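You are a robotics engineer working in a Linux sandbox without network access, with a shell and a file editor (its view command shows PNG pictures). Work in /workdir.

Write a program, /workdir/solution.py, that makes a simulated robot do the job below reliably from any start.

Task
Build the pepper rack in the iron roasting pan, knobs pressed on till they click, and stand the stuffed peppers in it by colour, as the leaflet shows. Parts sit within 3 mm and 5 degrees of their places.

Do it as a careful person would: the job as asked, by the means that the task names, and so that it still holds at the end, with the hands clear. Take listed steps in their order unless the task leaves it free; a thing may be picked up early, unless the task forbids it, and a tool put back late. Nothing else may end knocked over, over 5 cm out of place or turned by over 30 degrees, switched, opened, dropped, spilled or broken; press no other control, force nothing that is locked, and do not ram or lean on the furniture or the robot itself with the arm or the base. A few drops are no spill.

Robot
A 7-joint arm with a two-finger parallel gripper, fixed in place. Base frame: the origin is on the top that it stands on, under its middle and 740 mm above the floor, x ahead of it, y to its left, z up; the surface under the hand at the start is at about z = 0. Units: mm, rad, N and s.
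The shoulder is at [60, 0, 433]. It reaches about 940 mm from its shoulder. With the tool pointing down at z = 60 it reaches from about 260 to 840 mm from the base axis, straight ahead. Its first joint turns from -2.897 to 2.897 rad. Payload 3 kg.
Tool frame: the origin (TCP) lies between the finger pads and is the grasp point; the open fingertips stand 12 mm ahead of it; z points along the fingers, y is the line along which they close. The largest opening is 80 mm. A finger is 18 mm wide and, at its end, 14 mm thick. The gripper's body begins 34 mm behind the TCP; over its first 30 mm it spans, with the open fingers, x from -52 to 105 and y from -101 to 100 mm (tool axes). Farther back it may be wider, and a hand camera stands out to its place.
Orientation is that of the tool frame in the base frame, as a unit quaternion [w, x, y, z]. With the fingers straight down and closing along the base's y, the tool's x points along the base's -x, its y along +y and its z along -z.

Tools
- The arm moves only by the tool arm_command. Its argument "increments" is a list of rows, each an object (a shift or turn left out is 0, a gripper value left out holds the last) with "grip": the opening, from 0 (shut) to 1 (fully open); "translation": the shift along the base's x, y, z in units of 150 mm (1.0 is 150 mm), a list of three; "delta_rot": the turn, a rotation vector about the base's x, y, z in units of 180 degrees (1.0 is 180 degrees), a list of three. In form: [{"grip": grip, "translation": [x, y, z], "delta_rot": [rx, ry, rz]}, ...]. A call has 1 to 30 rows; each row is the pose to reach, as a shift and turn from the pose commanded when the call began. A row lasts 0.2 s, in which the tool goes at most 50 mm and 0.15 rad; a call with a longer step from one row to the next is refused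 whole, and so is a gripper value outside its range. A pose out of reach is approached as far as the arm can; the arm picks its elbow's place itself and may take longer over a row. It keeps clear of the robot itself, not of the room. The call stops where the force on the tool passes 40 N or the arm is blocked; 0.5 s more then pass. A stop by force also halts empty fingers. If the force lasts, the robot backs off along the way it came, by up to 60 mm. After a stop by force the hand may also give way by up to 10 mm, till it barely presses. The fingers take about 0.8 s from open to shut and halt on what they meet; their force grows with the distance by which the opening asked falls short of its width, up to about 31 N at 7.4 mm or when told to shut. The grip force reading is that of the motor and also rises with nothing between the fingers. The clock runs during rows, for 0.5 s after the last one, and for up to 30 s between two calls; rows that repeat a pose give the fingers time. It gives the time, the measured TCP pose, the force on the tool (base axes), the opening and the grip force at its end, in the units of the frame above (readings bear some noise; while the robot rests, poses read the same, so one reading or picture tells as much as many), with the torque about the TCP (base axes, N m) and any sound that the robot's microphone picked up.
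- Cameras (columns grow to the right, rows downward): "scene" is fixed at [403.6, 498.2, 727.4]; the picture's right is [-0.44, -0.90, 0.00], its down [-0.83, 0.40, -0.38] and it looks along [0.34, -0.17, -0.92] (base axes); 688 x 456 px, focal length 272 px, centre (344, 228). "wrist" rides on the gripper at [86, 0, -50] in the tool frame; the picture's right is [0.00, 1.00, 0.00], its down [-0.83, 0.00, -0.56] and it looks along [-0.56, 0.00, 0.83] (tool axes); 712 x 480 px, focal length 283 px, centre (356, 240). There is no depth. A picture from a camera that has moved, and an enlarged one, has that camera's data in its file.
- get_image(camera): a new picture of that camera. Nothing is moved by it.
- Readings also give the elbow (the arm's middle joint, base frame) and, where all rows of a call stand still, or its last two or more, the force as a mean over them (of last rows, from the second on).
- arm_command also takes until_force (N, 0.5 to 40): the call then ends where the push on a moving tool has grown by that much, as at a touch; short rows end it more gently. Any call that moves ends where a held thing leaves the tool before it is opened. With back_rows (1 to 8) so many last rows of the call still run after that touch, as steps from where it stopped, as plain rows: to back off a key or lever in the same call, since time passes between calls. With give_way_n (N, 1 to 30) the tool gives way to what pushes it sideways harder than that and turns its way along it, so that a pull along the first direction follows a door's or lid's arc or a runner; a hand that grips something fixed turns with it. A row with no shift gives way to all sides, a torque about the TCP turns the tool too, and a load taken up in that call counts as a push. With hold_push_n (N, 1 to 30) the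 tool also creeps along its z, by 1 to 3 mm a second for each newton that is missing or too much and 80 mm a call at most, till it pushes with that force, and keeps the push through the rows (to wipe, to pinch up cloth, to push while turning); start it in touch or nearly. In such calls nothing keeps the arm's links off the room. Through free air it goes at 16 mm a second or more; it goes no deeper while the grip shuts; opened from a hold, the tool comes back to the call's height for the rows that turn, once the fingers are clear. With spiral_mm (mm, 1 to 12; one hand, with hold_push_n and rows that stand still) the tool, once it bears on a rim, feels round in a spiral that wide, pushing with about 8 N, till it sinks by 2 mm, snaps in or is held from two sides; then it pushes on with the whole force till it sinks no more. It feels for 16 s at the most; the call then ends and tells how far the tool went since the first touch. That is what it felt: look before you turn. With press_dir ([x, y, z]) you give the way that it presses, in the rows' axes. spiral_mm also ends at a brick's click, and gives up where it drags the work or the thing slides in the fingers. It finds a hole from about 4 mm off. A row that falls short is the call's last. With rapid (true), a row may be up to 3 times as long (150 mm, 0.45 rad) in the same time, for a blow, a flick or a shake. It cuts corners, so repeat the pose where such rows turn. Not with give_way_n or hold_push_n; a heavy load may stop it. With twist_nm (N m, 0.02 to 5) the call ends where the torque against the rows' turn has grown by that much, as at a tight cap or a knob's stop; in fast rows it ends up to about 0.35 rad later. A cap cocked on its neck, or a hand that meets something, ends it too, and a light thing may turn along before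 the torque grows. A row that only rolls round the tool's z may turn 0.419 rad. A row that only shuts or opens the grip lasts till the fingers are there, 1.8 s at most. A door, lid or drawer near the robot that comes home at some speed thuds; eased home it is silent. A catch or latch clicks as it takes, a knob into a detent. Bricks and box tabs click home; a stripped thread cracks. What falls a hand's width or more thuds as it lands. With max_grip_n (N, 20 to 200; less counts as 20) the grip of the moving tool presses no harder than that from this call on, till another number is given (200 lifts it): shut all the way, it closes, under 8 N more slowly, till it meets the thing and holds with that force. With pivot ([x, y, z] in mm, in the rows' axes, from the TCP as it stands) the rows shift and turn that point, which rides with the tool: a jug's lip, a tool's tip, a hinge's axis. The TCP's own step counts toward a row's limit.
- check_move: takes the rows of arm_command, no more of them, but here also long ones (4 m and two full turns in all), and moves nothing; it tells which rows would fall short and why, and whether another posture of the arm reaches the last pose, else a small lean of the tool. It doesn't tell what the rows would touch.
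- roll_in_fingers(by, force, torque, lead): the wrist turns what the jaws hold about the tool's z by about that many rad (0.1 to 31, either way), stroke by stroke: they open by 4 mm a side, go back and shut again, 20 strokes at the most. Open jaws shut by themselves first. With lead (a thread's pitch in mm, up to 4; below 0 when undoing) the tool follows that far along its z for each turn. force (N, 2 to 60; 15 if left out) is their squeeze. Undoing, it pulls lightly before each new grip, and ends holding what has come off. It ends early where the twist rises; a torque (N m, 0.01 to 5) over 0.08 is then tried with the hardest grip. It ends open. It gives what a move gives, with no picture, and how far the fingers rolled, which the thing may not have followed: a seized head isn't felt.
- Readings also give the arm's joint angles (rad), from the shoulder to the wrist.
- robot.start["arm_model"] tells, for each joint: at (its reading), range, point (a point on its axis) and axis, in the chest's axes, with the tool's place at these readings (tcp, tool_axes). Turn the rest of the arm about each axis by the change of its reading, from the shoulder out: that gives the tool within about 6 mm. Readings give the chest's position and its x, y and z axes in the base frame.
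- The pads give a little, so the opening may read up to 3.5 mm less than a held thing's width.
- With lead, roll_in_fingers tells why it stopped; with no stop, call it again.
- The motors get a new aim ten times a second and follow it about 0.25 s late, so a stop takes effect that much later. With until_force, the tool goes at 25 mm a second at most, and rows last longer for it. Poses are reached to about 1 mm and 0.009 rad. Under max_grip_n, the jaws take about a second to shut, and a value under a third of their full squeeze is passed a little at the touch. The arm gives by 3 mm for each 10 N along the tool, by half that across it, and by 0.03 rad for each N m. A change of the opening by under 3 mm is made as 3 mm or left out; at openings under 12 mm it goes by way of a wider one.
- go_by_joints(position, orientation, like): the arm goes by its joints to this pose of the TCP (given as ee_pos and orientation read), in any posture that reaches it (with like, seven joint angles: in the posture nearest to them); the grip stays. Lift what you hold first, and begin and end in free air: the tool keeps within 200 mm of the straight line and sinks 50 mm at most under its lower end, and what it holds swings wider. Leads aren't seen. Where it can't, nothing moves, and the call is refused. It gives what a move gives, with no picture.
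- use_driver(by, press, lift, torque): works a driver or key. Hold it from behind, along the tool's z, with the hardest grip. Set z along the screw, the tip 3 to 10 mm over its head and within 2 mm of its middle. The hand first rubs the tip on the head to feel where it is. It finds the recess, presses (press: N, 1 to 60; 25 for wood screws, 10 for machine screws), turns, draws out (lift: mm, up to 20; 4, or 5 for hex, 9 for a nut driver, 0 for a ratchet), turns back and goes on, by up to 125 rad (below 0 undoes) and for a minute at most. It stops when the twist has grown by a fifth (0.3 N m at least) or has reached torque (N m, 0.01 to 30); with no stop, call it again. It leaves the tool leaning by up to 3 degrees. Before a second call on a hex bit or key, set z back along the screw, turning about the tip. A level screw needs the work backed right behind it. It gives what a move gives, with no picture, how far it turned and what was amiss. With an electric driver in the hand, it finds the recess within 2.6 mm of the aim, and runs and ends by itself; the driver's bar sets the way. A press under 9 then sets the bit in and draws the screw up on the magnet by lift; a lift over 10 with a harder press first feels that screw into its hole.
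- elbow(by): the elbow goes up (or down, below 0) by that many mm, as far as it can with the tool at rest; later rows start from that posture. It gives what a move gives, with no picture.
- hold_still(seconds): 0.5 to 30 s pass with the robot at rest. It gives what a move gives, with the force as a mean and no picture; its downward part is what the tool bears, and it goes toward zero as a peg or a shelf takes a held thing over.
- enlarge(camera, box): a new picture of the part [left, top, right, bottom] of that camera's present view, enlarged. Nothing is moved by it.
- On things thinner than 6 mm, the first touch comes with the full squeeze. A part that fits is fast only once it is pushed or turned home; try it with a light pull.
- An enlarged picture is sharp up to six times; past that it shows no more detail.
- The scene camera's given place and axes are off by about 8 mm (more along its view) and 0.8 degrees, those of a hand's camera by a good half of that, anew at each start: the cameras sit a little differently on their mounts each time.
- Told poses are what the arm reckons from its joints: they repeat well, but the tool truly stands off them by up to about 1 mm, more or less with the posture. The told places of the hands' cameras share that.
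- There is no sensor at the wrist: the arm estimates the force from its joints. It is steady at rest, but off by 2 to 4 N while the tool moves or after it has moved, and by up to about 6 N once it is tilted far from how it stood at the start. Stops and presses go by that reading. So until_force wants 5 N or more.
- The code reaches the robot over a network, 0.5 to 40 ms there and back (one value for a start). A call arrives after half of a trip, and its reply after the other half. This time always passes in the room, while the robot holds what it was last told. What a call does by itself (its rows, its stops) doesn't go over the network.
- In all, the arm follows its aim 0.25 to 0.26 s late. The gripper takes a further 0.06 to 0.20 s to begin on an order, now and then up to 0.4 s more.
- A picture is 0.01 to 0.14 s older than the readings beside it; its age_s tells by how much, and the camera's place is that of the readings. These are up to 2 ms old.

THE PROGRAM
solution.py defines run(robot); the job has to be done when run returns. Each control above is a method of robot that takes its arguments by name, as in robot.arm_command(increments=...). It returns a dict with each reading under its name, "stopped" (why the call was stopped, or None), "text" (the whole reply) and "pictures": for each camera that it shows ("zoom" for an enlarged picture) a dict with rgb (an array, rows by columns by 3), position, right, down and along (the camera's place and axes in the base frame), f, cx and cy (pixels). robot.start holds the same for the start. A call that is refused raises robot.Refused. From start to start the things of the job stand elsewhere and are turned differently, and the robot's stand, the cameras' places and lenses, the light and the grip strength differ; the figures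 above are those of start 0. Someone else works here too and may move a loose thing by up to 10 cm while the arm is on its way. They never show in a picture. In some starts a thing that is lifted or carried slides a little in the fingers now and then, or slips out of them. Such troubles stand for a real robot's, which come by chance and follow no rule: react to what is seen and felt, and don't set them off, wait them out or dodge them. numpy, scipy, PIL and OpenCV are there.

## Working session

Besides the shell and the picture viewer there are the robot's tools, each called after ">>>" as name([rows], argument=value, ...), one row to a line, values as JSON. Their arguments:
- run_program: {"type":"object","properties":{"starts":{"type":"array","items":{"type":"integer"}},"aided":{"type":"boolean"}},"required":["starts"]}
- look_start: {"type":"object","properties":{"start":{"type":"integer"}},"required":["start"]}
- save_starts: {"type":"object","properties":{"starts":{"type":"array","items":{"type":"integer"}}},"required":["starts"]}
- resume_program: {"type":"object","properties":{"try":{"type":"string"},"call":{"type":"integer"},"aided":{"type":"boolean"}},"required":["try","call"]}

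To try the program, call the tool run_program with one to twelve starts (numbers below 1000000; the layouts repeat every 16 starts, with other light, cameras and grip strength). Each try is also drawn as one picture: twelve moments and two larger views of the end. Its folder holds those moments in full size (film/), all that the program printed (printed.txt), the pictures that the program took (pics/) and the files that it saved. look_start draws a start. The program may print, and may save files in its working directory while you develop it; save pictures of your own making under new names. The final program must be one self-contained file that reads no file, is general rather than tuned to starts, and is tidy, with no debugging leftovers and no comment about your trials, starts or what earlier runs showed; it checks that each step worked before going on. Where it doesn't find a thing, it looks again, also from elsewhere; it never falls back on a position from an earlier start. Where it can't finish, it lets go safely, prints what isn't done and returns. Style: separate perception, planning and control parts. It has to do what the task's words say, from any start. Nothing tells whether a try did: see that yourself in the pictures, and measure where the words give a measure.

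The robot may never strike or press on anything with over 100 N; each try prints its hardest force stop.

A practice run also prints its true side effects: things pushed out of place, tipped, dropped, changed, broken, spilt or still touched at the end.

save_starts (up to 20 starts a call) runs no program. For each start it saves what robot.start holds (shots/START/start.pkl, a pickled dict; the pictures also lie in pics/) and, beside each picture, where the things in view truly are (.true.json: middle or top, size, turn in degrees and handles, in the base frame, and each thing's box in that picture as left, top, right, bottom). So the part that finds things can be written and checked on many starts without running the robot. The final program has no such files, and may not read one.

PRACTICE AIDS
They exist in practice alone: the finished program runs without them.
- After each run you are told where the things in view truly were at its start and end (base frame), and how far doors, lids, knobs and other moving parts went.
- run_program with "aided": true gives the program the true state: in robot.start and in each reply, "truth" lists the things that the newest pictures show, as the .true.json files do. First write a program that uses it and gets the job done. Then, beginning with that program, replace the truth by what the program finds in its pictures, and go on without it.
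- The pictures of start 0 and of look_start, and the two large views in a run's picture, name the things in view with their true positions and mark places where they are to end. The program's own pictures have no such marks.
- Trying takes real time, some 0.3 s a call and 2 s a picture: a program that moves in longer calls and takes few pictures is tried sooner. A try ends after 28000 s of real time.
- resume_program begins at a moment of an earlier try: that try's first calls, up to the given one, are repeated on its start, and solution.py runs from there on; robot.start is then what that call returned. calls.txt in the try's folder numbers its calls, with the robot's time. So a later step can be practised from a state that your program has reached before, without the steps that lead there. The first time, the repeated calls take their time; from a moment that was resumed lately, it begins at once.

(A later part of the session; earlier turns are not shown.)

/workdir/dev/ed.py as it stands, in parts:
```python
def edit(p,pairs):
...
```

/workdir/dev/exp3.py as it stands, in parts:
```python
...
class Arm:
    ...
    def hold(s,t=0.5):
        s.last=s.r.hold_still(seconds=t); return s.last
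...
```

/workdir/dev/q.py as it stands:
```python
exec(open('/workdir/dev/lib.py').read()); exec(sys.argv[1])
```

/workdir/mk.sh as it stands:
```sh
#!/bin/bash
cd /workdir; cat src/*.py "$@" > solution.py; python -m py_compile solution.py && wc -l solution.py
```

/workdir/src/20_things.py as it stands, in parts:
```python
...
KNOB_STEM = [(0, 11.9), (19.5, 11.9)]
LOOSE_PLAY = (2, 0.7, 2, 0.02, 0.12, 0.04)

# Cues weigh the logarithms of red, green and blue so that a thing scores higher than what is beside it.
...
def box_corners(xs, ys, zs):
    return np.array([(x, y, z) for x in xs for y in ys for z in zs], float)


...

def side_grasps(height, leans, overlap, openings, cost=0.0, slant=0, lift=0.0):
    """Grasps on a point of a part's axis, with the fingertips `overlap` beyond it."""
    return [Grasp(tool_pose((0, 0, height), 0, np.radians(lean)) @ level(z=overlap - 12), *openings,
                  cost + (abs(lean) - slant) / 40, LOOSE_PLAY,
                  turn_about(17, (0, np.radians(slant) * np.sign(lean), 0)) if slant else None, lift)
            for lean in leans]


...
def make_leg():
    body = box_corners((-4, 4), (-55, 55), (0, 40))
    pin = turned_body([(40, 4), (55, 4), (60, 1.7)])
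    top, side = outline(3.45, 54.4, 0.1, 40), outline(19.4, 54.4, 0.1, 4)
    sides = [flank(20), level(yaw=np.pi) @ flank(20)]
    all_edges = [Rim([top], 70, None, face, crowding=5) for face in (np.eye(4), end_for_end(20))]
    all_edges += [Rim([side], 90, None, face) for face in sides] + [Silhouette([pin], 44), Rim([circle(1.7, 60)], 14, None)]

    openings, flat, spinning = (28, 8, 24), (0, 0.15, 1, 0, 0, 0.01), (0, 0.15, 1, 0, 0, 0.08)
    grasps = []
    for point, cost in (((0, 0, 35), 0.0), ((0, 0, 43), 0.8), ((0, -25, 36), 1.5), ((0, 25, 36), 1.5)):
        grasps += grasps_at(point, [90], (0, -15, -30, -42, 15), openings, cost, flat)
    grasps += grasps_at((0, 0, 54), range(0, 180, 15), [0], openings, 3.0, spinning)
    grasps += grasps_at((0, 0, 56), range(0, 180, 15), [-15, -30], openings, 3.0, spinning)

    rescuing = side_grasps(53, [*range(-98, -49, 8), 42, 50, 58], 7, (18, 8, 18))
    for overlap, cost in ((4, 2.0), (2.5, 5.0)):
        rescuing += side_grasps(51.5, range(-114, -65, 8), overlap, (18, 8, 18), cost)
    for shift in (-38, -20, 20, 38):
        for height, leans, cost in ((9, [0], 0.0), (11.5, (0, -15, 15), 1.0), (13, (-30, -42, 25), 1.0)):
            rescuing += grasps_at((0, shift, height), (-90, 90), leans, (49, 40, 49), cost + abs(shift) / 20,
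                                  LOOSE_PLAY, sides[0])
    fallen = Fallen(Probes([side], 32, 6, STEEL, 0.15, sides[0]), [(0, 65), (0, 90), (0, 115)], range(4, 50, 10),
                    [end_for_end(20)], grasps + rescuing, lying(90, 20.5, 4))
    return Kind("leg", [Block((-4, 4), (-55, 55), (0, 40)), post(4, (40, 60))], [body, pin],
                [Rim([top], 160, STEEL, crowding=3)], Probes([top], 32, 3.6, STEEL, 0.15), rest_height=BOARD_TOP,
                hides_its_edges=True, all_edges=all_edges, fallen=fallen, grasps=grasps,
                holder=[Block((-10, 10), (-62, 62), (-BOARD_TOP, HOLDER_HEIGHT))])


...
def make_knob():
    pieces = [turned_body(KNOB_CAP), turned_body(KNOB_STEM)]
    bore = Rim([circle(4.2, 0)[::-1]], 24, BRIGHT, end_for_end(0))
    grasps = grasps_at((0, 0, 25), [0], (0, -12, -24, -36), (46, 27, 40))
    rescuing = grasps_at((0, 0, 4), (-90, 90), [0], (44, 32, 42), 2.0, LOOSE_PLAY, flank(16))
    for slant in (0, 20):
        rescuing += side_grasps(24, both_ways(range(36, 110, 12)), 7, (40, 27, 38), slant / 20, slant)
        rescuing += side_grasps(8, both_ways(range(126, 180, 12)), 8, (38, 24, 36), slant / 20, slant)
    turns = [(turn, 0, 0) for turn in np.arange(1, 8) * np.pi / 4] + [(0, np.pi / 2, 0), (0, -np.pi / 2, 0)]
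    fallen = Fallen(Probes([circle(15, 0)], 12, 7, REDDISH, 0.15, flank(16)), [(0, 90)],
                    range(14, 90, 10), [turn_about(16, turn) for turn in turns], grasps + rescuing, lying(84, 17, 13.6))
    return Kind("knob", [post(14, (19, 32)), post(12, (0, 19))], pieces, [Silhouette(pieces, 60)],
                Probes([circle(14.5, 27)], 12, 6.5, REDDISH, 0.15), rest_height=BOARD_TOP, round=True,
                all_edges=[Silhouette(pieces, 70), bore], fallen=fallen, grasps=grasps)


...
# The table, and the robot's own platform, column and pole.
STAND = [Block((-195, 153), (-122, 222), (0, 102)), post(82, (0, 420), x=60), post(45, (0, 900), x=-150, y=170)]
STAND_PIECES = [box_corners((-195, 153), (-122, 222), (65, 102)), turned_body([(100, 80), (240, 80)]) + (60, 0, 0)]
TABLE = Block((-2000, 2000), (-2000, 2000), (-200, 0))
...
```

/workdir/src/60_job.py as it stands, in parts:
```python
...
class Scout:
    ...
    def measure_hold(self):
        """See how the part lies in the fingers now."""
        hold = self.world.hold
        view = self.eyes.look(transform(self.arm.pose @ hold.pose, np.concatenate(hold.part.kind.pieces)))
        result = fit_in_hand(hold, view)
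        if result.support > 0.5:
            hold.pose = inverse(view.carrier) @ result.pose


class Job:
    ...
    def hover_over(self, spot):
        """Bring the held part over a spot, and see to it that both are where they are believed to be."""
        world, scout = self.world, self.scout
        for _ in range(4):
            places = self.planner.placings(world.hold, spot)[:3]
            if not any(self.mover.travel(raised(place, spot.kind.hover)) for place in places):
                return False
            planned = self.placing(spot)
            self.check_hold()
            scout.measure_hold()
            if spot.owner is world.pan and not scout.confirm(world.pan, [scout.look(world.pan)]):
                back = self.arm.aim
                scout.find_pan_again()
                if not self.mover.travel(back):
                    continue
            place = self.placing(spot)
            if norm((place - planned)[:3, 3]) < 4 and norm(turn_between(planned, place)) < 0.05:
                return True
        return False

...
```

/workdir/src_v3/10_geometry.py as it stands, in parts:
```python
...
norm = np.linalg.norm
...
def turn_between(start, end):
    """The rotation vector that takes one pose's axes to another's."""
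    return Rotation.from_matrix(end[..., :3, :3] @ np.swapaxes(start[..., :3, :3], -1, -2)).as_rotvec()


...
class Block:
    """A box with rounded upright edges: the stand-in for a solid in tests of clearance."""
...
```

```bash
cd /workdir && sed -n 12,75p runs/019_start2/out.txt | grep -v "see pan" | cut -c1-170; echo ------; sed -n 18,100p runs/019_start18/out.txt | grep -v "see pan" | cut -c1-170; grep -h refit runs/019_start{4,6,9,13}/out.txt | cut -c1-120
```

```text
[48] find pepper 11 of 11 ['g[582, 177, 5]', 'r[621, 216, 5]', 'g[700, 216, 5]', 'g[503, 177, 5]', 'r[622, 295, 5]', 'y[661, 256, 5]', 'y[581, 98, 5]', 'r[621, 137, 5]', 
[65] find knob 0 of 2 [] | [(0.44, 0.83, 44, -303)]
[65] fallen knob 140 4 0.72/0.00[104, -224, -2] az2 tilt107 0.82/0.86[38, -306, 13] az-138 tilt88 0.82/0.86[38, -306, 13] az-138 tilt88
[74]  refit knob sup 0.94 clear 0.84 doubt 0.33 ev 186 [39, -306, 12] az-138 tilt84 3
[74]  see plate sup 1.00 clear 0.91 doubt 0.10 [-0.1, -0.3] 0.0
[74]  see leg sup 0.96 clear 0.90 doubt 0.12 [-0.4, -0.9] 0.3
[74]  see leg sup 0.87 clear 0.83 doubt 0.16 [-0.6, -0.4] 0.2
[74]  see knob sup 1.00 clear 0.87 doubt 0.13 [0.2, -0.7] 0.0
[78] TAKE leg 6.3 [3.0, -30.0, -0.0] [-46.0, -30.0] [0.0, 0.0, 56.0]  111.3
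[79]  see leg sup 0.86 clear 0.88 doubt 0.07 [0.1, 0.5] 0.3
[90]  hand leg sup 0.83 doubt 0.15 [0.0, 0.5, -3.4] [0.0, 0.0, 1.7]
[95]  seated [-0.1, -0.1, 0.1] [] True
[107]  refit leg sup 0.78 clear 0.89 doubt 0.14 ev 204 [486, 71, 36] az0 tilt0 3
[112] TAKE leg 2.8 [9.0, -42.0, 0.0] [-36.0, -42.0] [0.0, 0.0, 43.0]  148.2
[113]  see leg sup 0.77 clear 0.72 doubt 0.07 [0.5, -0.4] 0.1
[123]  hand leg sup 0.49 doubt 0.29 [0.0, -0.5, -2.1] [0.0, -0.0, 1.5]
[129] Setback: the leg did not go home.
[132]  hand leg sup 0.46 doubt 0.28 [0.0, -0.0, -1.0] [-0.0, 0.0, 0.2]
[138]  seated [-2.0, -5.0, 7.7] [] True
[151]  refit leg sup 0.89 clear 0.88 doubt 0.16 ev 223 [309, -74, 42] az130 tilt8 3
[155] TAKE leg 1.9 [-35.0, -22.0, 0.0] [8.0, -30.0] [0.0, 0.0, 35.0]  198.3
[166]  hand leg sup 0.56 doubt 0.13 [0.0, -0.0, 0.5] [-0.0, 0.0, -0.5]
[171]  seated [-0.2, 0.0, -0.1] [] False
[183]  refit leg sup 0.82 clear 0.86 doubt 0.18 ev 197 [398, 2, 36] az0 tilt0 3
[187] TAKE leg 2.2 [8.0, -15.0, 0.0] [-36.0, -15.0] [0.0, 0.0, 35.0]  230.1
[188]  see leg sup 0.67 clear 0.72 doubt 0.07 [0.0, -0.5] -0.2
[198]  hand leg sup 0.72 doubt 0.07 [-0.0, -0.8, -0.6] [0.0, -0.0, 0.3]
[208]  seated [-0.1, -0.0, 0.2] [] True
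[220]  refit leg sup 0.89 clear 0.89 doubt 0.24 ev 226 [307, -71, 35] az0 tilt0 3
[224] TAKE plate 1.4 [11.0, -0.0, 0.0] [-51.0, -0.0] [0.0, 0.0, 3.0]  267.7
[225]  see plate sup 0.99 clear 0.88 doubt 0.09 [0.3, 0.2] -0.0
[235]  hand plate sup 0.85 doubt 0.08 [-0.3, -0.4, 0.5] [-0.0, 0.1, 0.1]
[240]  seated [1.0, -0.1, 0.6] [] True
[255]  refit plate sup 0.99 clear 0.92 doubt 0.18 ev 591 [397, 0, 52] az0 tilt0 3
[262] TAKE knob 4.7 [137.0, 12.0, 0.0] [-4.0, -52.0] [4.8, 0.0, 25.5] phi-72 slantTrue to [225, -280, 24] az0 tilt0 312.7
[274]  hand knob sup 0.98 doubt 0.47 [0.2, -0.8, 1.6] [-1.3, -0.8, -2.3]
[278]  seated [-0.2, -0.0, 3.4] [] False
[290]  refit knob sup 0.97 clear 0.80 doubt 0.20 ev 143 [229, -285, 24] az0 tilt0 3
[294] TAKE knob 1.5 [4.0, -36.0, 0.0] [-6.0, -36.0] [0.0, 0.0, 25.0]  350.0
[295]  see knob sup 0.98 clear 0.84 doubt 0.05 [0.2, -0.1] 0.0
[306]  hand knob sup 0.94 doubt 0.09 [-0.6, 0.2, 1.0] [0.0, -0.0, 0.0]
[309]  seated [-0.6, 0.1, 1.7] ['snap'] True
[313]  see knob sup 1.00 clear 0.83 doubt 0.10 [-1.0, -0.0] 0.0
[317] TAKE knob 0.3 [-1.0, -0.0, 0.0] [-1.0, -0.0] [0.0, 0.0, 25.0]  372.1
[318]  see knob sup 0.94 clear 0.79 doubt 0.05 [0.0, -0.2] 0.0
[327]  hand knob sup 1.00 doubt 0.08 [-0.0, -0.3, 0.3] [0.0, 0.0, -0.0]
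[333]  seated [1.1, 0.7, -0.3] ['snap'] True
[337]  see knob sup 0.87 clear 0.71 doubt 0.12 [0.1, 1.3] 0.0
[341] TAKE yellow pepper 1.8 [-11.0, -12.0, 0.0] [-0.0, -12.0] [0.0, 0.0, 62.0]  398.7
[342]  see yellow pepper sup 1.00 clear 0.77 doubt 0.05 [0.5, -0.8] 0.0
[352]  hand yellow pepper sup 0.68 doubt 0.10 [-0.9, -0.7, 0.4] [-0.0, -0.0, -0.0]
------
[84]  see leg sup 0.96 clear 0.90 doubt 0.16 [-0.3, 0.4] -0.3
[84]  see leg sup 0.88 clear 0.83 doubt 0.12 [-0.3, 0.2] 0.0
[84]  see knob sup 1.00 clear 0.87 doubt 0.12 [0.1, -0.2] 0.0
[89] TAKE leg 6.3 [3.0, -30.0, -0.0] [-46.0, -30.0] [0.0, 0.0, 56.0]  127.8
[90]  see leg sup 0.79 clear 0.88 doubt 0.08 [0.6, 0.3] 0.5
[100]  hand leg sup 0.90 doubt 0.18 [-0.0, -0.0, -0.1] [-0.0, 0.0, 0.0]
[103]  seated [0.3, -0.4, -0.4] [] True
[115]  refit leg sup 0.84 clear 0.90 doubt 0.19 ev 230 [485, 72, 35] az0 tilt0 3
[119] TAKE leg 2.8 [9.0, -42.0, 0.0] [-35.0, -42.0] [0.0, 0.0, 43.0]  160.0
[120]  see leg sup 0.73 clear 0.75 doubt 0.07 [0.4, -0.7] 0.3
[131]  hand leg sup 0.64 doubt 0.26 [-0.0, 0.1, -18.6] [-0.0, 0.0, 0.2]
[135]  hand leg sup 0.49 doubt 0.36 [0.0, 0.1, -0.4] [-0.0, 0.0, 0.1]
[140]  seated [0.0, 0.6, -2.8] [] True
[152]  refit leg sup 0.84 clear 0.90 doubt 0.16 ev 209 [309, -74, 43] az129 tilt9 3
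[156] TAKE leg 2.0 [-35.0, -21.0, 0.0] [9.0, -30.0] [0.0, 0.0, 35.0]  198.6
[166]  hand leg sup 0.69 doubt 0.15 [0.0, 0.7, -0.3] [-0.0, 0.0, 0.3]
[169]  seated [-0.1, 0.0, 0.7] [] False
[181]  refit leg sup 0.81 clear 0.86 doubt 0.16 ev 195 [396, 0, 35] az0 tilt0 3
[185] TAKE leg 2.2 [8.0, -15.0, 0.0] [-35.0, -15.0] [0.0, 0.0, 35.0]  228.4
[186]  see leg sup 0.64 clear 0.69 doubt 0.07 [-0.3, -0.6] -0.2
[186] Setback: the leg is not where it was.
[199] find leg 1 of 2 ['[395, 0, 8]'] | [(0.88, 0.91, 395, 0), (0.63, 0.66, 415, 3), (0.61, 0.68, 372, -3), (0.58, 0.62, 324, -66), (0.44, 0.49, 351, -7)]
[208]  refit leg sup 0.82 clear 0.87 doubt 0.17 ev 198 [396, 0, 35] az0 tilt0 3
[208]  see leg sup 0.99 clear 0.91 doubt 0.11 [-0.0, -0.2] 0.1
[212] TAKE leg 2.3 [8.0, -30.0, 0.0] [-35.0, -30.0] [0.0, 0.0, 35.0]  252.7
[213]  see leg sup 0.69 clear 0.89 doubt 0.08 [0.1, -0.1] -0.5
[221]  hand leg sup 0.69 doubt 0.12 [0.0, -0.1, 0.3] [0.0, 0.0, -0.1]
[226]  seated [0.5, 0.3, -0.3] [] True
[238]  refit leg sup 0.79 clear 0.91 doubt 0.16 ev 185 [307, -71, 35] az0 tilt0 3
[242] TAKE plate 1.4 [11.0, -0.0, 0.0] [-51.0, -0.0] [0.0, 0.0, 3.0]  283.3
[243]  see plate sup 0.97 clear 0.88 doubt 0.10 [-0.1, 0.5] 0.0
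[251]  hand plate sup 0.87 doubt 0.10 [-0.1, 0.2, -3.3] [-0.2, 0.1, -0.1]
[256]  seated [0.8, 0.3, 0.5] [] True
[269]  refit plate sup 1.00 clear 0.92 doubt 0.15 ev 599 [396, 1, 52] az0 tilt0 3
[276] TAKE knob 4.0 [-43.0, -40.0, 0.0] [49.0, 28.0] [-3.7, 0.0, 27.3] phi48 slantTrue to [279, -279, 24] az0 tilt0 323.6
[287]  hand knob sup 0.96 doubt 0.14 [-1.4, 0.5, -0.0] [-1.0, -3.7, -1.2]
[290]  hand knob sup 0.99 doubt 0.13 [-1.3, 0.2, 0.1] [0.9, -4.4, 3.5]
[293]  hand knob sup 0.97 doubt 0.13 [-1.0, 0.5, -0.0] [-0.9, -2.6, -1.1]
[296]  hand knob sup 0.99 doubt 0.13 [-1.2, 0.1, 0.1] [1.0, -4.6, 3.7]
[300]  hand knob sup 0.96 doubt 0.13 [-1.4, 0.2, -0.1] [-0.4, -3.1, -1.7]
[303]  hand knob sup 0.96 doubt 0.35 [-2.3, -0.0, 0.0] [1.5, -4.4, 3.2]
[306]  hand knob sup 0.99 doubt 0.13 [-1.5, 0.3, -0.0] [-0.5, -3.7, -1.2]
[309]  hand knob sup 1.00 doubt 0.15 [-0.9, 0.2, -0.1] [0.5, -3.1, 1.3]
[313]  seated [-0.4, 0.1, 3.2] [] False
[326]  refit knob sup 0.79 clear 0.80 doubt 0.22 ev 103 [219, -280, 24] az0 tilt0 3
[330] TAKE knob 1.5 [4.0, -36.0, 0.0] [-5.0, -36.0] [0.0, 0.0, 25.0]  379.5
[331]  see knob sup 1.00 clear 0.84 doubt 0.06 [0.5, -0.3] 0.0
[341]  hand knob sup 1.00 doubt 0.12 [-1.5, -0.8, 1.5] [-0.0, -0.0, 0.0]
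[347]  seated [0.3, 0.2, 1.4] ['snap'] True
[351]  see knob sup 1.00 clear 0.82 doubt 0.12 [0.3, 0.0] 0.0
[355] TAKE knob 0.5 [0.0, -0.0, 0.0] [-1.0, -0.0] [0.0, 0.0, 25.0]  404.2
[356]  see knob sup 0.91 clear 0.72 doubt 0.06 [0.2, -0.0] 0.0
[366]  hand knob sup 1.00 doubt 0.09 [-0.4, 0.2, 0.3] [0.0, -0.0, 0.0]
[370]  seated [0.1, 0.4, 0.8] ['snap'] True
[374]  see knob sup 0.91 clear 0.64 doubt 0.13 [0.7, 0.6] 0.0
[378] TAKE yellow pepper 1.8 [-11.0, -12.0, 0.0] [-0.0, -12.0] [0.0, 0.0, 62.0]  429.9
[379]  see yellow pepper sup 1.00 clear 0.77 doubt 0.05 [0.2, -0.1] 0.0
[388]  hand yellow pepper sup 0.63 doubt 0.10 [-1.1, 0.0, 0.7] [-0.0, 0.0, 0.0]
[393]  seated [-0.3, 0.1, 0.9] [] True
[397]  see yellow pepper sup 1.00 clear 0.78 doubt 0.16 [1.1, 0.1] 0.0
[401] TAKE yellow pepper 1.0 [-9.0, -0.0, 0.0] [-6.0, -0.0] [0.0, 0.0, 62.0]  454.8
[402]  see yellow pepper sup 1.00 clear 0.85 doubt 0.05 [0.5, 0.3] 0.0
[412]  hand yellow pepper sup 0.69 doubt 0.12 [-1.1, 0.4, 0.3] [0.0, -0.0, -0.0]
[417]  seated [0.1, 0.2, 0.3] [] True
[421]  see yellow pepper sup 1.00 clear 0.75 doubt 0.18 [0.5, -0.1] 0.0
[425] TAKE yellow pepper 0.4 [-23.0, -0.0, 0.0] [4.0, -0.0] [0.0, 0.0, 62.0]  481.6
[426]  see yellow pepper sup 1.00 clear 0.87 doubt 0.05 [-0.1, 0.4] 0.0
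[434]  hand yellow pepper sup 0.72 doubt 0.11 [0.1, 0.4, -0.4] [0.0, -0.0, 0.0]
[71]  refit leg sup 0.82 clear 0.89 doubt 0.20 ev 220 [618, 205, 34] az0 tilt0 3
[103]  refit leg sup 0.81 clear 0.88 doubt 0.20 ev 208 [444, 59, 35] az0 tilt0 3
[135]  refit plate sup 1.00 clear 0.92 doubt 0.18 ev 598 [531, 133, 51] az0 tilt0 3
[73]  refit leg sup 0.82 clear 0.88 doubt 0.17 ev 223 [597, 227, 34] az0 tilt0 3
[103]  refit leg sup 0.75 clear 0.88 doubt 0.16 ev 170 [457, 49, 33] az0 tilt0 3
[133]  refit plate sup 1.00 clear 0.92 doubt 0.16 ev 596 [527, 139, 51] az0 tilt0 3
[74]  refit leg sup 0.87 clear 0.89 doubt 0.14 ev 239 [631, 208, 36] az0 tilt0 3
[104]  refit leg sup 0.81 clear 0.85 doubt 0.14 ev 209 [455, 62, 36] az0 tilt0 3
[133]  refit plate sup 1.00 clear 0.92 doubt 0.16 ev 597 [543, 136, 52] az0 tilt0 3
[73]  refit leg sup 0.85 clear 0.88 doubt 0.19 ev 213 [608, 221, 35] az0 tilt0 3
[105]  refit leg sup 0.83 clear 0.87 doubt 0.23 ev 200 [460, 48, 36] az0 tilt0 3
[139]  refit plate sup 1.00 clear 0.92 doubt 0.15 ev 601 [533, 136, 52] az0 tilt0 3
```

```bash
cd /workdir && python dev/q.py "
calls('019_start18',120,132)
for n,a in carries('019_start18')[1:2]: print(n); print(a)
for n,a in carries('019_start2')[1:2]: print(n); print(a)
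pics('019_start18',[120,131,135],3)
" | cut -c1-220
```

```text
120 enlarge
121 arm_comm 3  161.2 [164.7, -160.1, 79.3] [2.8, -0.8, 0.9] 28.5    
122 arm_comm 2  162.1 [165.3, -161.0, 78.9] [2.6, -0.7, 0.9] 28.5    
123 arm_comm 2  163.1 [165.2, -161.0, 79.0] [2.9, -0.3, 0.3] 28.5    
124 arm_comm 7 {'until_force': 8.0} 165.0 [164.5, -160.4, 50.6] [2.0, -1.9, 1.4] 28.5    
125 arm_comm 1 {'max_grip_n': 200.0} 166.1 [164.6, -160.4, 50.6] [2.4, -1.9, 1.5] 7.8    
126 arm_comm 4  167.4 [164.8, -160.3, 68.3] [2.3, -0.9, -0.7] 7.8    
127 arm_comm 2  168.6 [164.8, -168.3, 67.8] [1.6, -0.2, -0.1] 7.8    
128 arm_comm 3  169.7 [165.2, -168.2, 121.1] [1.7, -1.9, -0.1] 7.8    
129 check_mo 15  None None None None    every row is in reach
130 arm_comm 15  173.6 [307.3, -69.9, 118.0] [2.0, -1.1, 0.2] 7.8    
131 enlarge
rack leg
[[125.    -0.7   -0.18 -12.6  -89.9    0.     7.8 ]
 [126.    -0.09   0.35 -12.3  -89.95   0.     7.8 ]
 [127.    -0.09   0.35 -12.8  -89.95   0.     7.8 ]
 [128.     2.54   0.13 -13.1  -90.05  20.     7.8 ]
 [130.     2.7    0.02 -13.   -89.55  20.     7.8 ]
 [134.     3.42  -0.01 -13.1  -90.03  20.     7.8 ]
 [137.     2.31   0.35 -12.3  -90.06  20.     7.8 ]
 [138.     2.75   0.26 -12.3  -90.06  20.     7.8 ]
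 [139.     2.61  -0.4  -13.1  -90.1   20.     7.8 ]
 [140.     2.42   0.01 -12.4  -90.1   19.     7.8 ]]
rack leg
[[117.     0.05   0.36 -12.8  -89.84   0.     7.8 ]
 [118.    -0.13  -0.15 -13.3  -89.84   0.     7.8 ]
 [119.    -0.42  -0.02 -12.5  -89.84   0.     7.8 ]
 [120.     2.68   0.29 -13.2  -89.86  23.     7.8 ]
 [122.     2.34   0.68 -13.7  -89.72  23.     7.8 ]
 [125.     2.75  -0.41 -13.6  -89.72  22.     7.8 ]
 [126.     3.14  -0.07 -13.7  -89.49  22.     7.8 ]
 [127.     2.8   -0.18 -13.7  -89.49  22.     7.8 ]
 [128.     2.42  -0.64 -13.9  -89.34  20.     7.8 ]
 [129.     2.97   0.21 -12.9  -90.25  20.     7.8 ]
 [131.     2.26   0.77 -13.8  -90.21  20.     7.8 ]
 [134.     2.64  -0.06 -13.   -89.6   19.     7.8 ]
 [135.     2.23  -0.25 -13.8  -89.71  19.     7.8 ]
 [136.     2.22  -0.1  -13.7  -89.5   19.     7.8 ]
 [137.     1.78   0.63 -13.6  -89.36  18.     7.8 ]
 [138.     0.9    0.81 -12.5  -89.53   9.     7.8 ]]
```

View /workdir/m0.png

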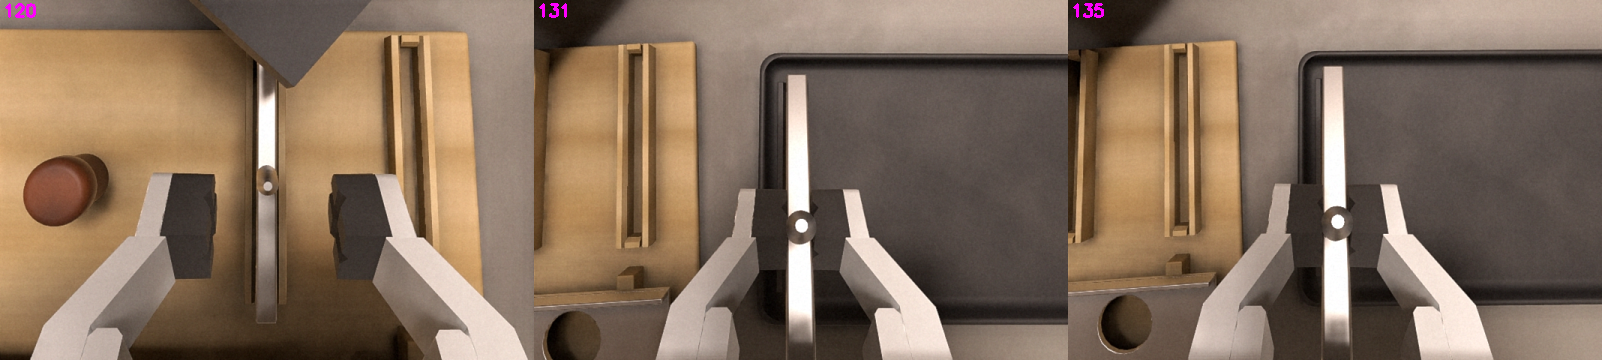

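```bash
cd /workdir && python dev/q.py "
run='019_start18'; m=dev_of(run)[0][3]; ims=[]
idx=[i for i,(n,k,r) in enumerate(L(run)) if n in('get_image','enlarge') and i<130]
C=np.array([(150,-120,102),(150,-120,70)],float)
for i in idx:
    v=view_at(run,i,m); uv=v.project(C); loc=transform(inverse(v.pose),C)
    if (loc[:,2]>20).all() and (uv>20).all() and (uv<(690,460)).all():
        im=v.rgb[:,:,::-1].copy(); im=np.clip((im/255.)**0.6*255,0,255).astype(np.uint8)
        s=3; c=uv.mean(0).astype(int); x0,y0=np.clip(c-(80,60),0,(712-160,480-120)); im=cv2.resize(im[y0:y0+120,x0:x0+160],None,fx=s,fy=s,interpolation=cv2.INTER_CUBIC)
        for z in (102,70):
            P=v.project(np.array([(110,-120,z),(150,-120,z),(150,-80,z)],float)); P=(P-(x0,y0)+.5)*s
            cv2.polylines(im,[P.astype(np.int32)],False,(0,255,0) if z>100 else (0,0,255),1)
        ims.append(label(im,f'{i} {v.eye.round()}'))
print(len(ims)); sheet(ims[:12],3)
"
```

```text
10
```

View /workdir/m0.png

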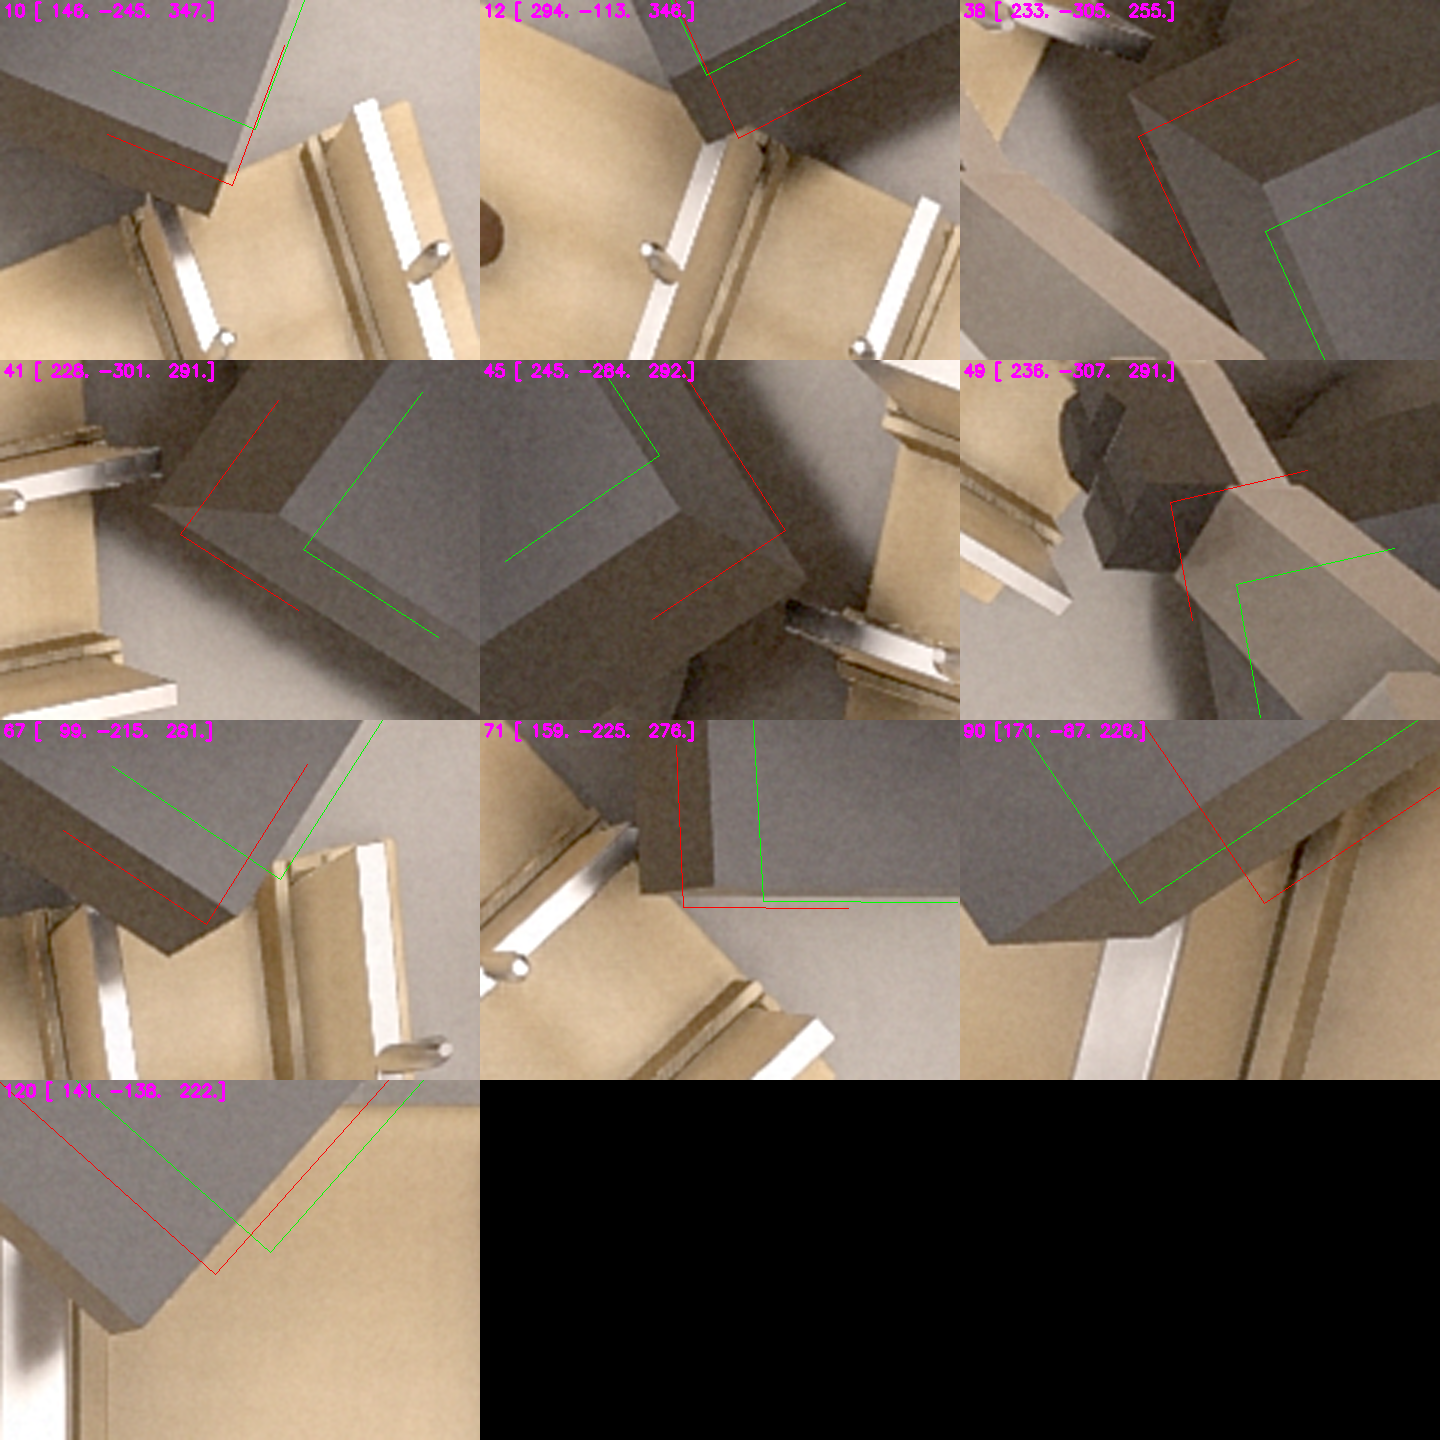

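```bash
cd /workdir && python dev/q.py "
run='019_start18'; m=dev_of(run)[0][3]
C=np.array([(150,-120,102),(150,-120,70)],float)
obs={41:[(279,155),(152,147)],45:[(200,150),(326,216)],67:[(236,195),(170,235)],71:[(233,166),(160,173)],120:[(141,247),(113,253)],12:[(191,77),(225,144)],90:[(33,224),(193,216)]}
V={}
for i in obs:
    v=view_at(run,i,m); c=v.project(C).mean(0).astype(int); o=np.clip(c-(80,60),0,(712-160,480-120)); V[i]=(v,np.array(obs[i])/3-.5+o)
for k in (0,1):
    s=least_squares(lambda p:np.concatenate([v.project(p)-uv[k] for v,uv in V.values()]),C[k]); print(s.x,np.abs(s.fun).max())
ims=[]
for run in ['019_start18','019_start4','018_start8','018_start1']:
  m=dev_of(run)[0][3]
  for i in image_calls(run)[:8]:
    v=view_at(run,i,m); im=np.clip((v.rgb[:,:,::-1]/255.)**0.6*255,0,255).astype(np.uint8).copy(); n=0
    for z in (102,70):
        P=np.array([(x,-130,z) for x in range(-190,147,8)]+[(147,y,z) for y in range(-130,221,8)]+[(x,220,z) for x in range(-190,147,8)],float)
        P=P[transform(inverse(v.pose),P)[:,2]>20]
        for u in v.project(P):
            if (u>0).all() and (u<(712,480)).all(): n+=1; cv2.circle(im,tuple(u.astype(int).tolist()),1,(0,255,0) if z>100 else (0,0,255),-1)
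    if n>60: ims.append(label(im,run+str(i)))
print(len(ims)); sheet(ims[:6],2)
"
```

```text
[ 146.74 -129.81  101.49] 1.4010818102562617
[ 146.87 -129.73   68.27] 1.0385496056296688
4
```

View /workdir/m0.png

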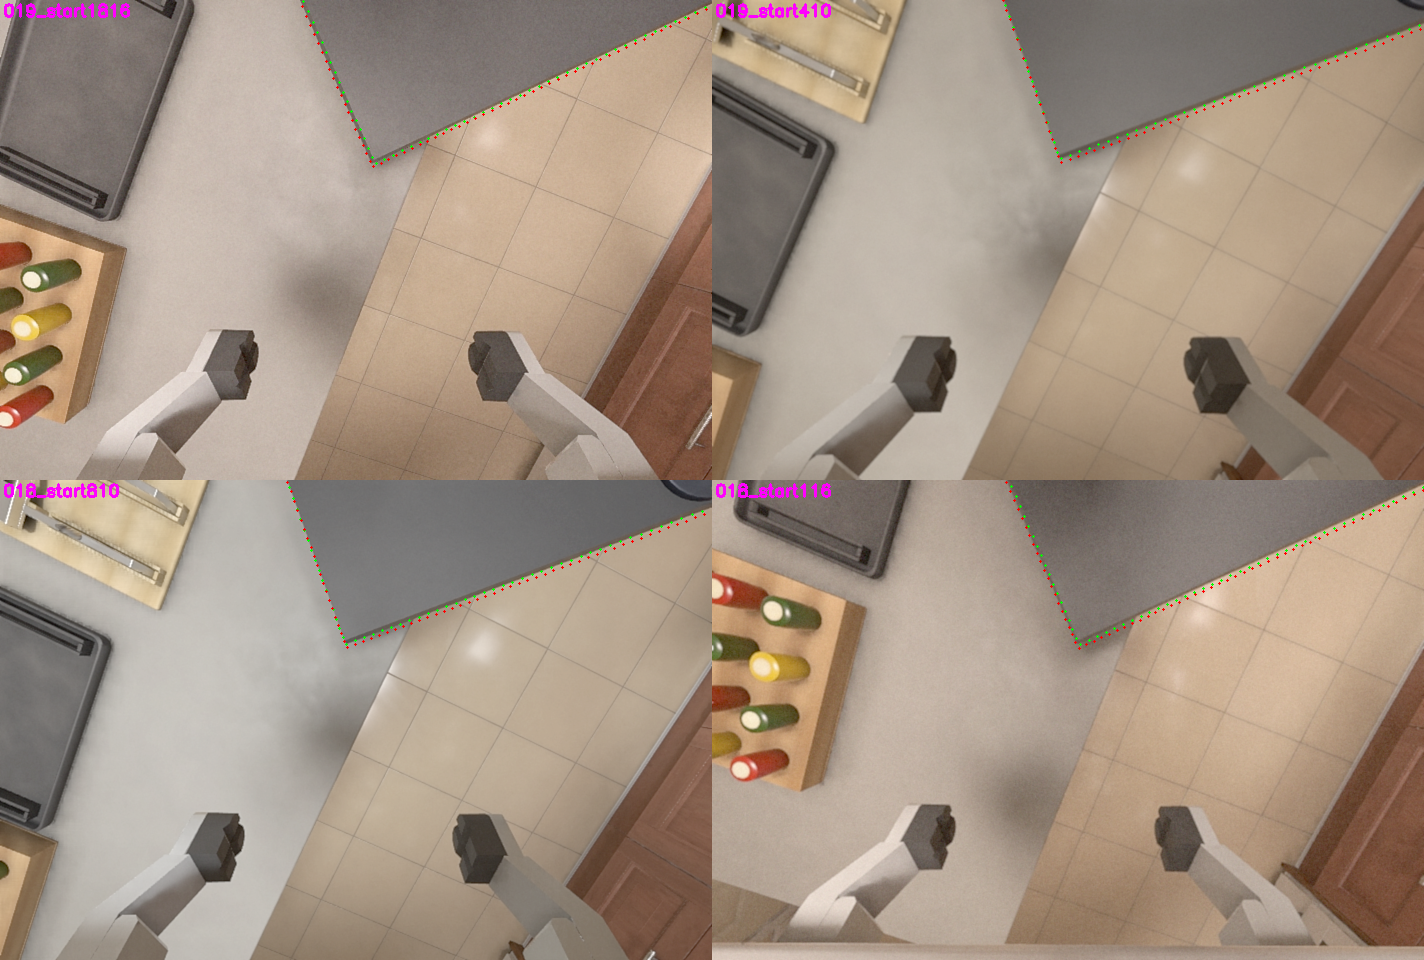

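```bash
cd /workdir && cat > /tmp/e2.py <<'EOF'
exec(open('dev/ed.py').read())
edit('src/20_things.py',[
("STAND = [Block((-195, 153), (-122, 222), (0, 102))","STAND = [Block((-195, 149), (-131, 222), (0, 102))"),
("STAND_PIECES = [box_corners((-195, 153), (-122, 222), (65, 102))","STAND_PIECES = [box_corners((-195, 149), (-131, 222), (67, 102))"),
("LOOSE_PLAY = (2, 0.7, 2, 0.02, 0.12, 0.04)\n","LOOSE_PLAY = (2, 0.7, 2, 0, 0.12, 0)\n"),
("def side_grasps(height, leans, overlap, openings, cost=0.0, slant=0, lift=0.0):","def side_grasps(height, leans, overlap, openings, cost=0.0, play=LOOSE_PLAY, slant=0, lift=0.0):"),
("(abs(lean) - slant) / 40, LOOSE_PLAY,","(abs(lean) - slant) / 40, play,"),
("    rescuing = side_grasps(53, [*range(-98, -49, 8), 42, 50, 58], 7, (18, 8, 18))","    swinging = (2, 0.7, 2, 0, 0.12, 0.06)\n    rescuing = side_grasps(53, [*range(-98, -49, 8), 42, 50, 58], 7, (18, 8, 18), 0.0, swinging)"),
("overlap, (18, 8, 18), cost)","overlap, (18, 8, 18), cost, swinging)"),
("(40, 27, 38), slant / 20, slant)","(40, 27, 38), slant / 20, slant=slant)"),
("(38, 24, 36), slant / 20, slant)","(38, 24, 36), slant / 20, slant=slant)"),
])
edit('src/60_job.py',[
("        if result.support > 0.5:","        if result.support > 0.5 and norm((result.pose - view.carrier @ hold.taken)[:3, 3]) < 14:"),
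("        for _ in range(4):\n            places","        for leeway in (1, 1.5, 2, 3):\n            places"),
("[:3, 3]) < 4 and norm(turn_between(planned, place)) < 0.05:","[:3, 3]) < 4 * leeway and norm(turn_between(planned, place)) < 0.05 * leeway:"),
])
EOF
python /tmp/e2.py && ./mk.sh dev/hooks.py dev/spy.py && cat dev/t9.py && OMP_NUM_THREADS=1 timeout 550 python dev/t9.py 2>&1 | cut -c1-250 | head -40
```

```text
2011 solution.py
exec(open('/workdir/dev/lib.py').read())
def world_of(run):
    f=f'/workdir/dev/world_{run}.pkl'
    cam,vs,cs,w=calibrated(run); plate=w.loose[0]
    lf,out=pickle.load(open(f,'rb')); w.leaflet=Thing(LEAFLET,lf)
    if not any(n=='leg' for n,p,c in out):
        out+=[('leg',p.pose,None) for p,r in find(LEG,vs[:8]+cs,w,plate.middle,260,2)] or [('leg',level(*t[1][:2],8,np.radians(t[1][3])),None) for t in {tuple(t[1][:2]):t for i in range(len(L(run))//8) for t in truth_at(run,i,'rack leg') if abs(t[1][2]-38)<1}.values()]
        pickle.dump((lf,out),open(f,'wb'))
    for n,p,c in out: w.add(Thing(KINDS[n],p,c))
    w.set_board(plate,w.supply(LEG)[0])
    return w
def next_transfer(pl,w,seats):
    kind=seats[0].kind; parts=w.supply(kind,seats[0].colour)
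    def ok(t):
        load=Hold(t.part,t.grasp,inverse(t.grasp.tool)).points()
        return next(pl.routes(raised(t.pick,kind.hover),raised(t.place,kind.hover),t.grasp.width,load,t.part),None) is not None
    res=(way for p in parts if not p.upright for way in pl.rescues(p,seats)[:12])
    return next(filter(ok,chain(res,islice(pl.transfers([p for p in parts if p.upright],seats),20))),None)
def play(w,pl,until=17,limit=22):
    out=[]; n=0
    while w.open_seats() and n<limit and len(w.built)<until:
        n+=1; seats=w.open_seats(); kind=seats[0].kind; t=next_transfer(pl,w,seats)
        if t is None:
            out.append(f'{kind.name} NONE'); w.built[seats[0]]=Thing(kind,seats[0].pose); continue
        t.part.pose=t.spot.pose
        if t.spot in seats: w.loose.remove(t.part); w.built[t.spot]=t.part
        out.append(('' if t.spot in seats else 'S' if t.part.upright else 'B')+f'{t.cost:.0f}'+('' if t.grasp in kind.grasps else f'[{np.degrees(tool_angles(t.pick)[1]):.0f},{np.degrees(tool_angles(t.place)[1]):.0f},z{t.grasp.tool[2,3]:.0f}w{t.grasp.width}c{t.grasp.cost:.0f}]'))
    return out
def one(run):
    w=world_of(run); pl=Planner(L(run)[0][2],w); t0=time.time()
    out=[''.join(str(len(w.supply(k,c))) for k,c,_ in STEPS)]+play(w,pl)
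    return f'{run} {time.time()-t0:.0f}s '+' '.join(out)
if __name__=='__main__': pmap(one,sys.argv[1:] or RUNS)
014_start0 18s 212631 4 3 1 3 1 0 0 0 1 1 2 pepper NONE 2 pepper NONE pepper NONE pepper NONE
016_start1 22s 212344 5 3 5 2 1 3 3 3 5 5 2 3 7 4 3 3
016_start2 23s 211344 6 3 2 2 knob NONE 2 1 0 3 3 1 2 4 2 2 2
014_start3 23s 212344 6 3 2 2 0 2 1 0 3 3 1 2 5 3 2 2
014_start5 22s 212344 5 3 5 1 1 3 3 3 5 5 2 3 5 4 3 3
016_start22 23s 212344 4 3 2 1 1 0 3 0 1 6 1 2 2 4 2 2
015_start7 24s 212344 5 3 4 2 1 2 2 2 4 4 2 2 5 3 3 2
016_start24 24s 212344 4 3 1 6 2 0 0 3 1 6 1 2 3 2 4 2
009_start9 21s 212542 4 3 2 2 1 0 0 0 1 7 1 2 3 2 pepper NONE pepper NONE
014_start10 24s 312344 3 2 2 2 0 4 3 1 2 4 4 4 7 3 4 2
016_start11 23s 212344 3 S5 5 2 2 1 2 2 0 3 3 2 2 6 4 2 2
016_start12 24s 212344 5 2 2 1 0 2 2 1 3 3 1 2 3 3 2 2
009_start13 16s 212531 3 3 2 1 2 0 0 0 1 1 2 pepper NONE 2 pepper NONE pepper NONE pepper NONE
015_start14 23s 212344 5 3 5 2 1 3 3 3 5 5 2 3 5 4 3 3
014_start15 22s 212344 7 3 4 2 1 3 2 2 4 4 2 3 5 3 3 2
```

```bash
cd /workdir && printf 'SEED = 1\nSPANS = [(0, 2), (3, 5), (5, 10), (10, 16)]\n' > dev/cfg.py && ./mk.sh dev/hooks.py dev/cfg.py dev/drop.py dev/spy.py
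```

```text
2037 solution.py
```

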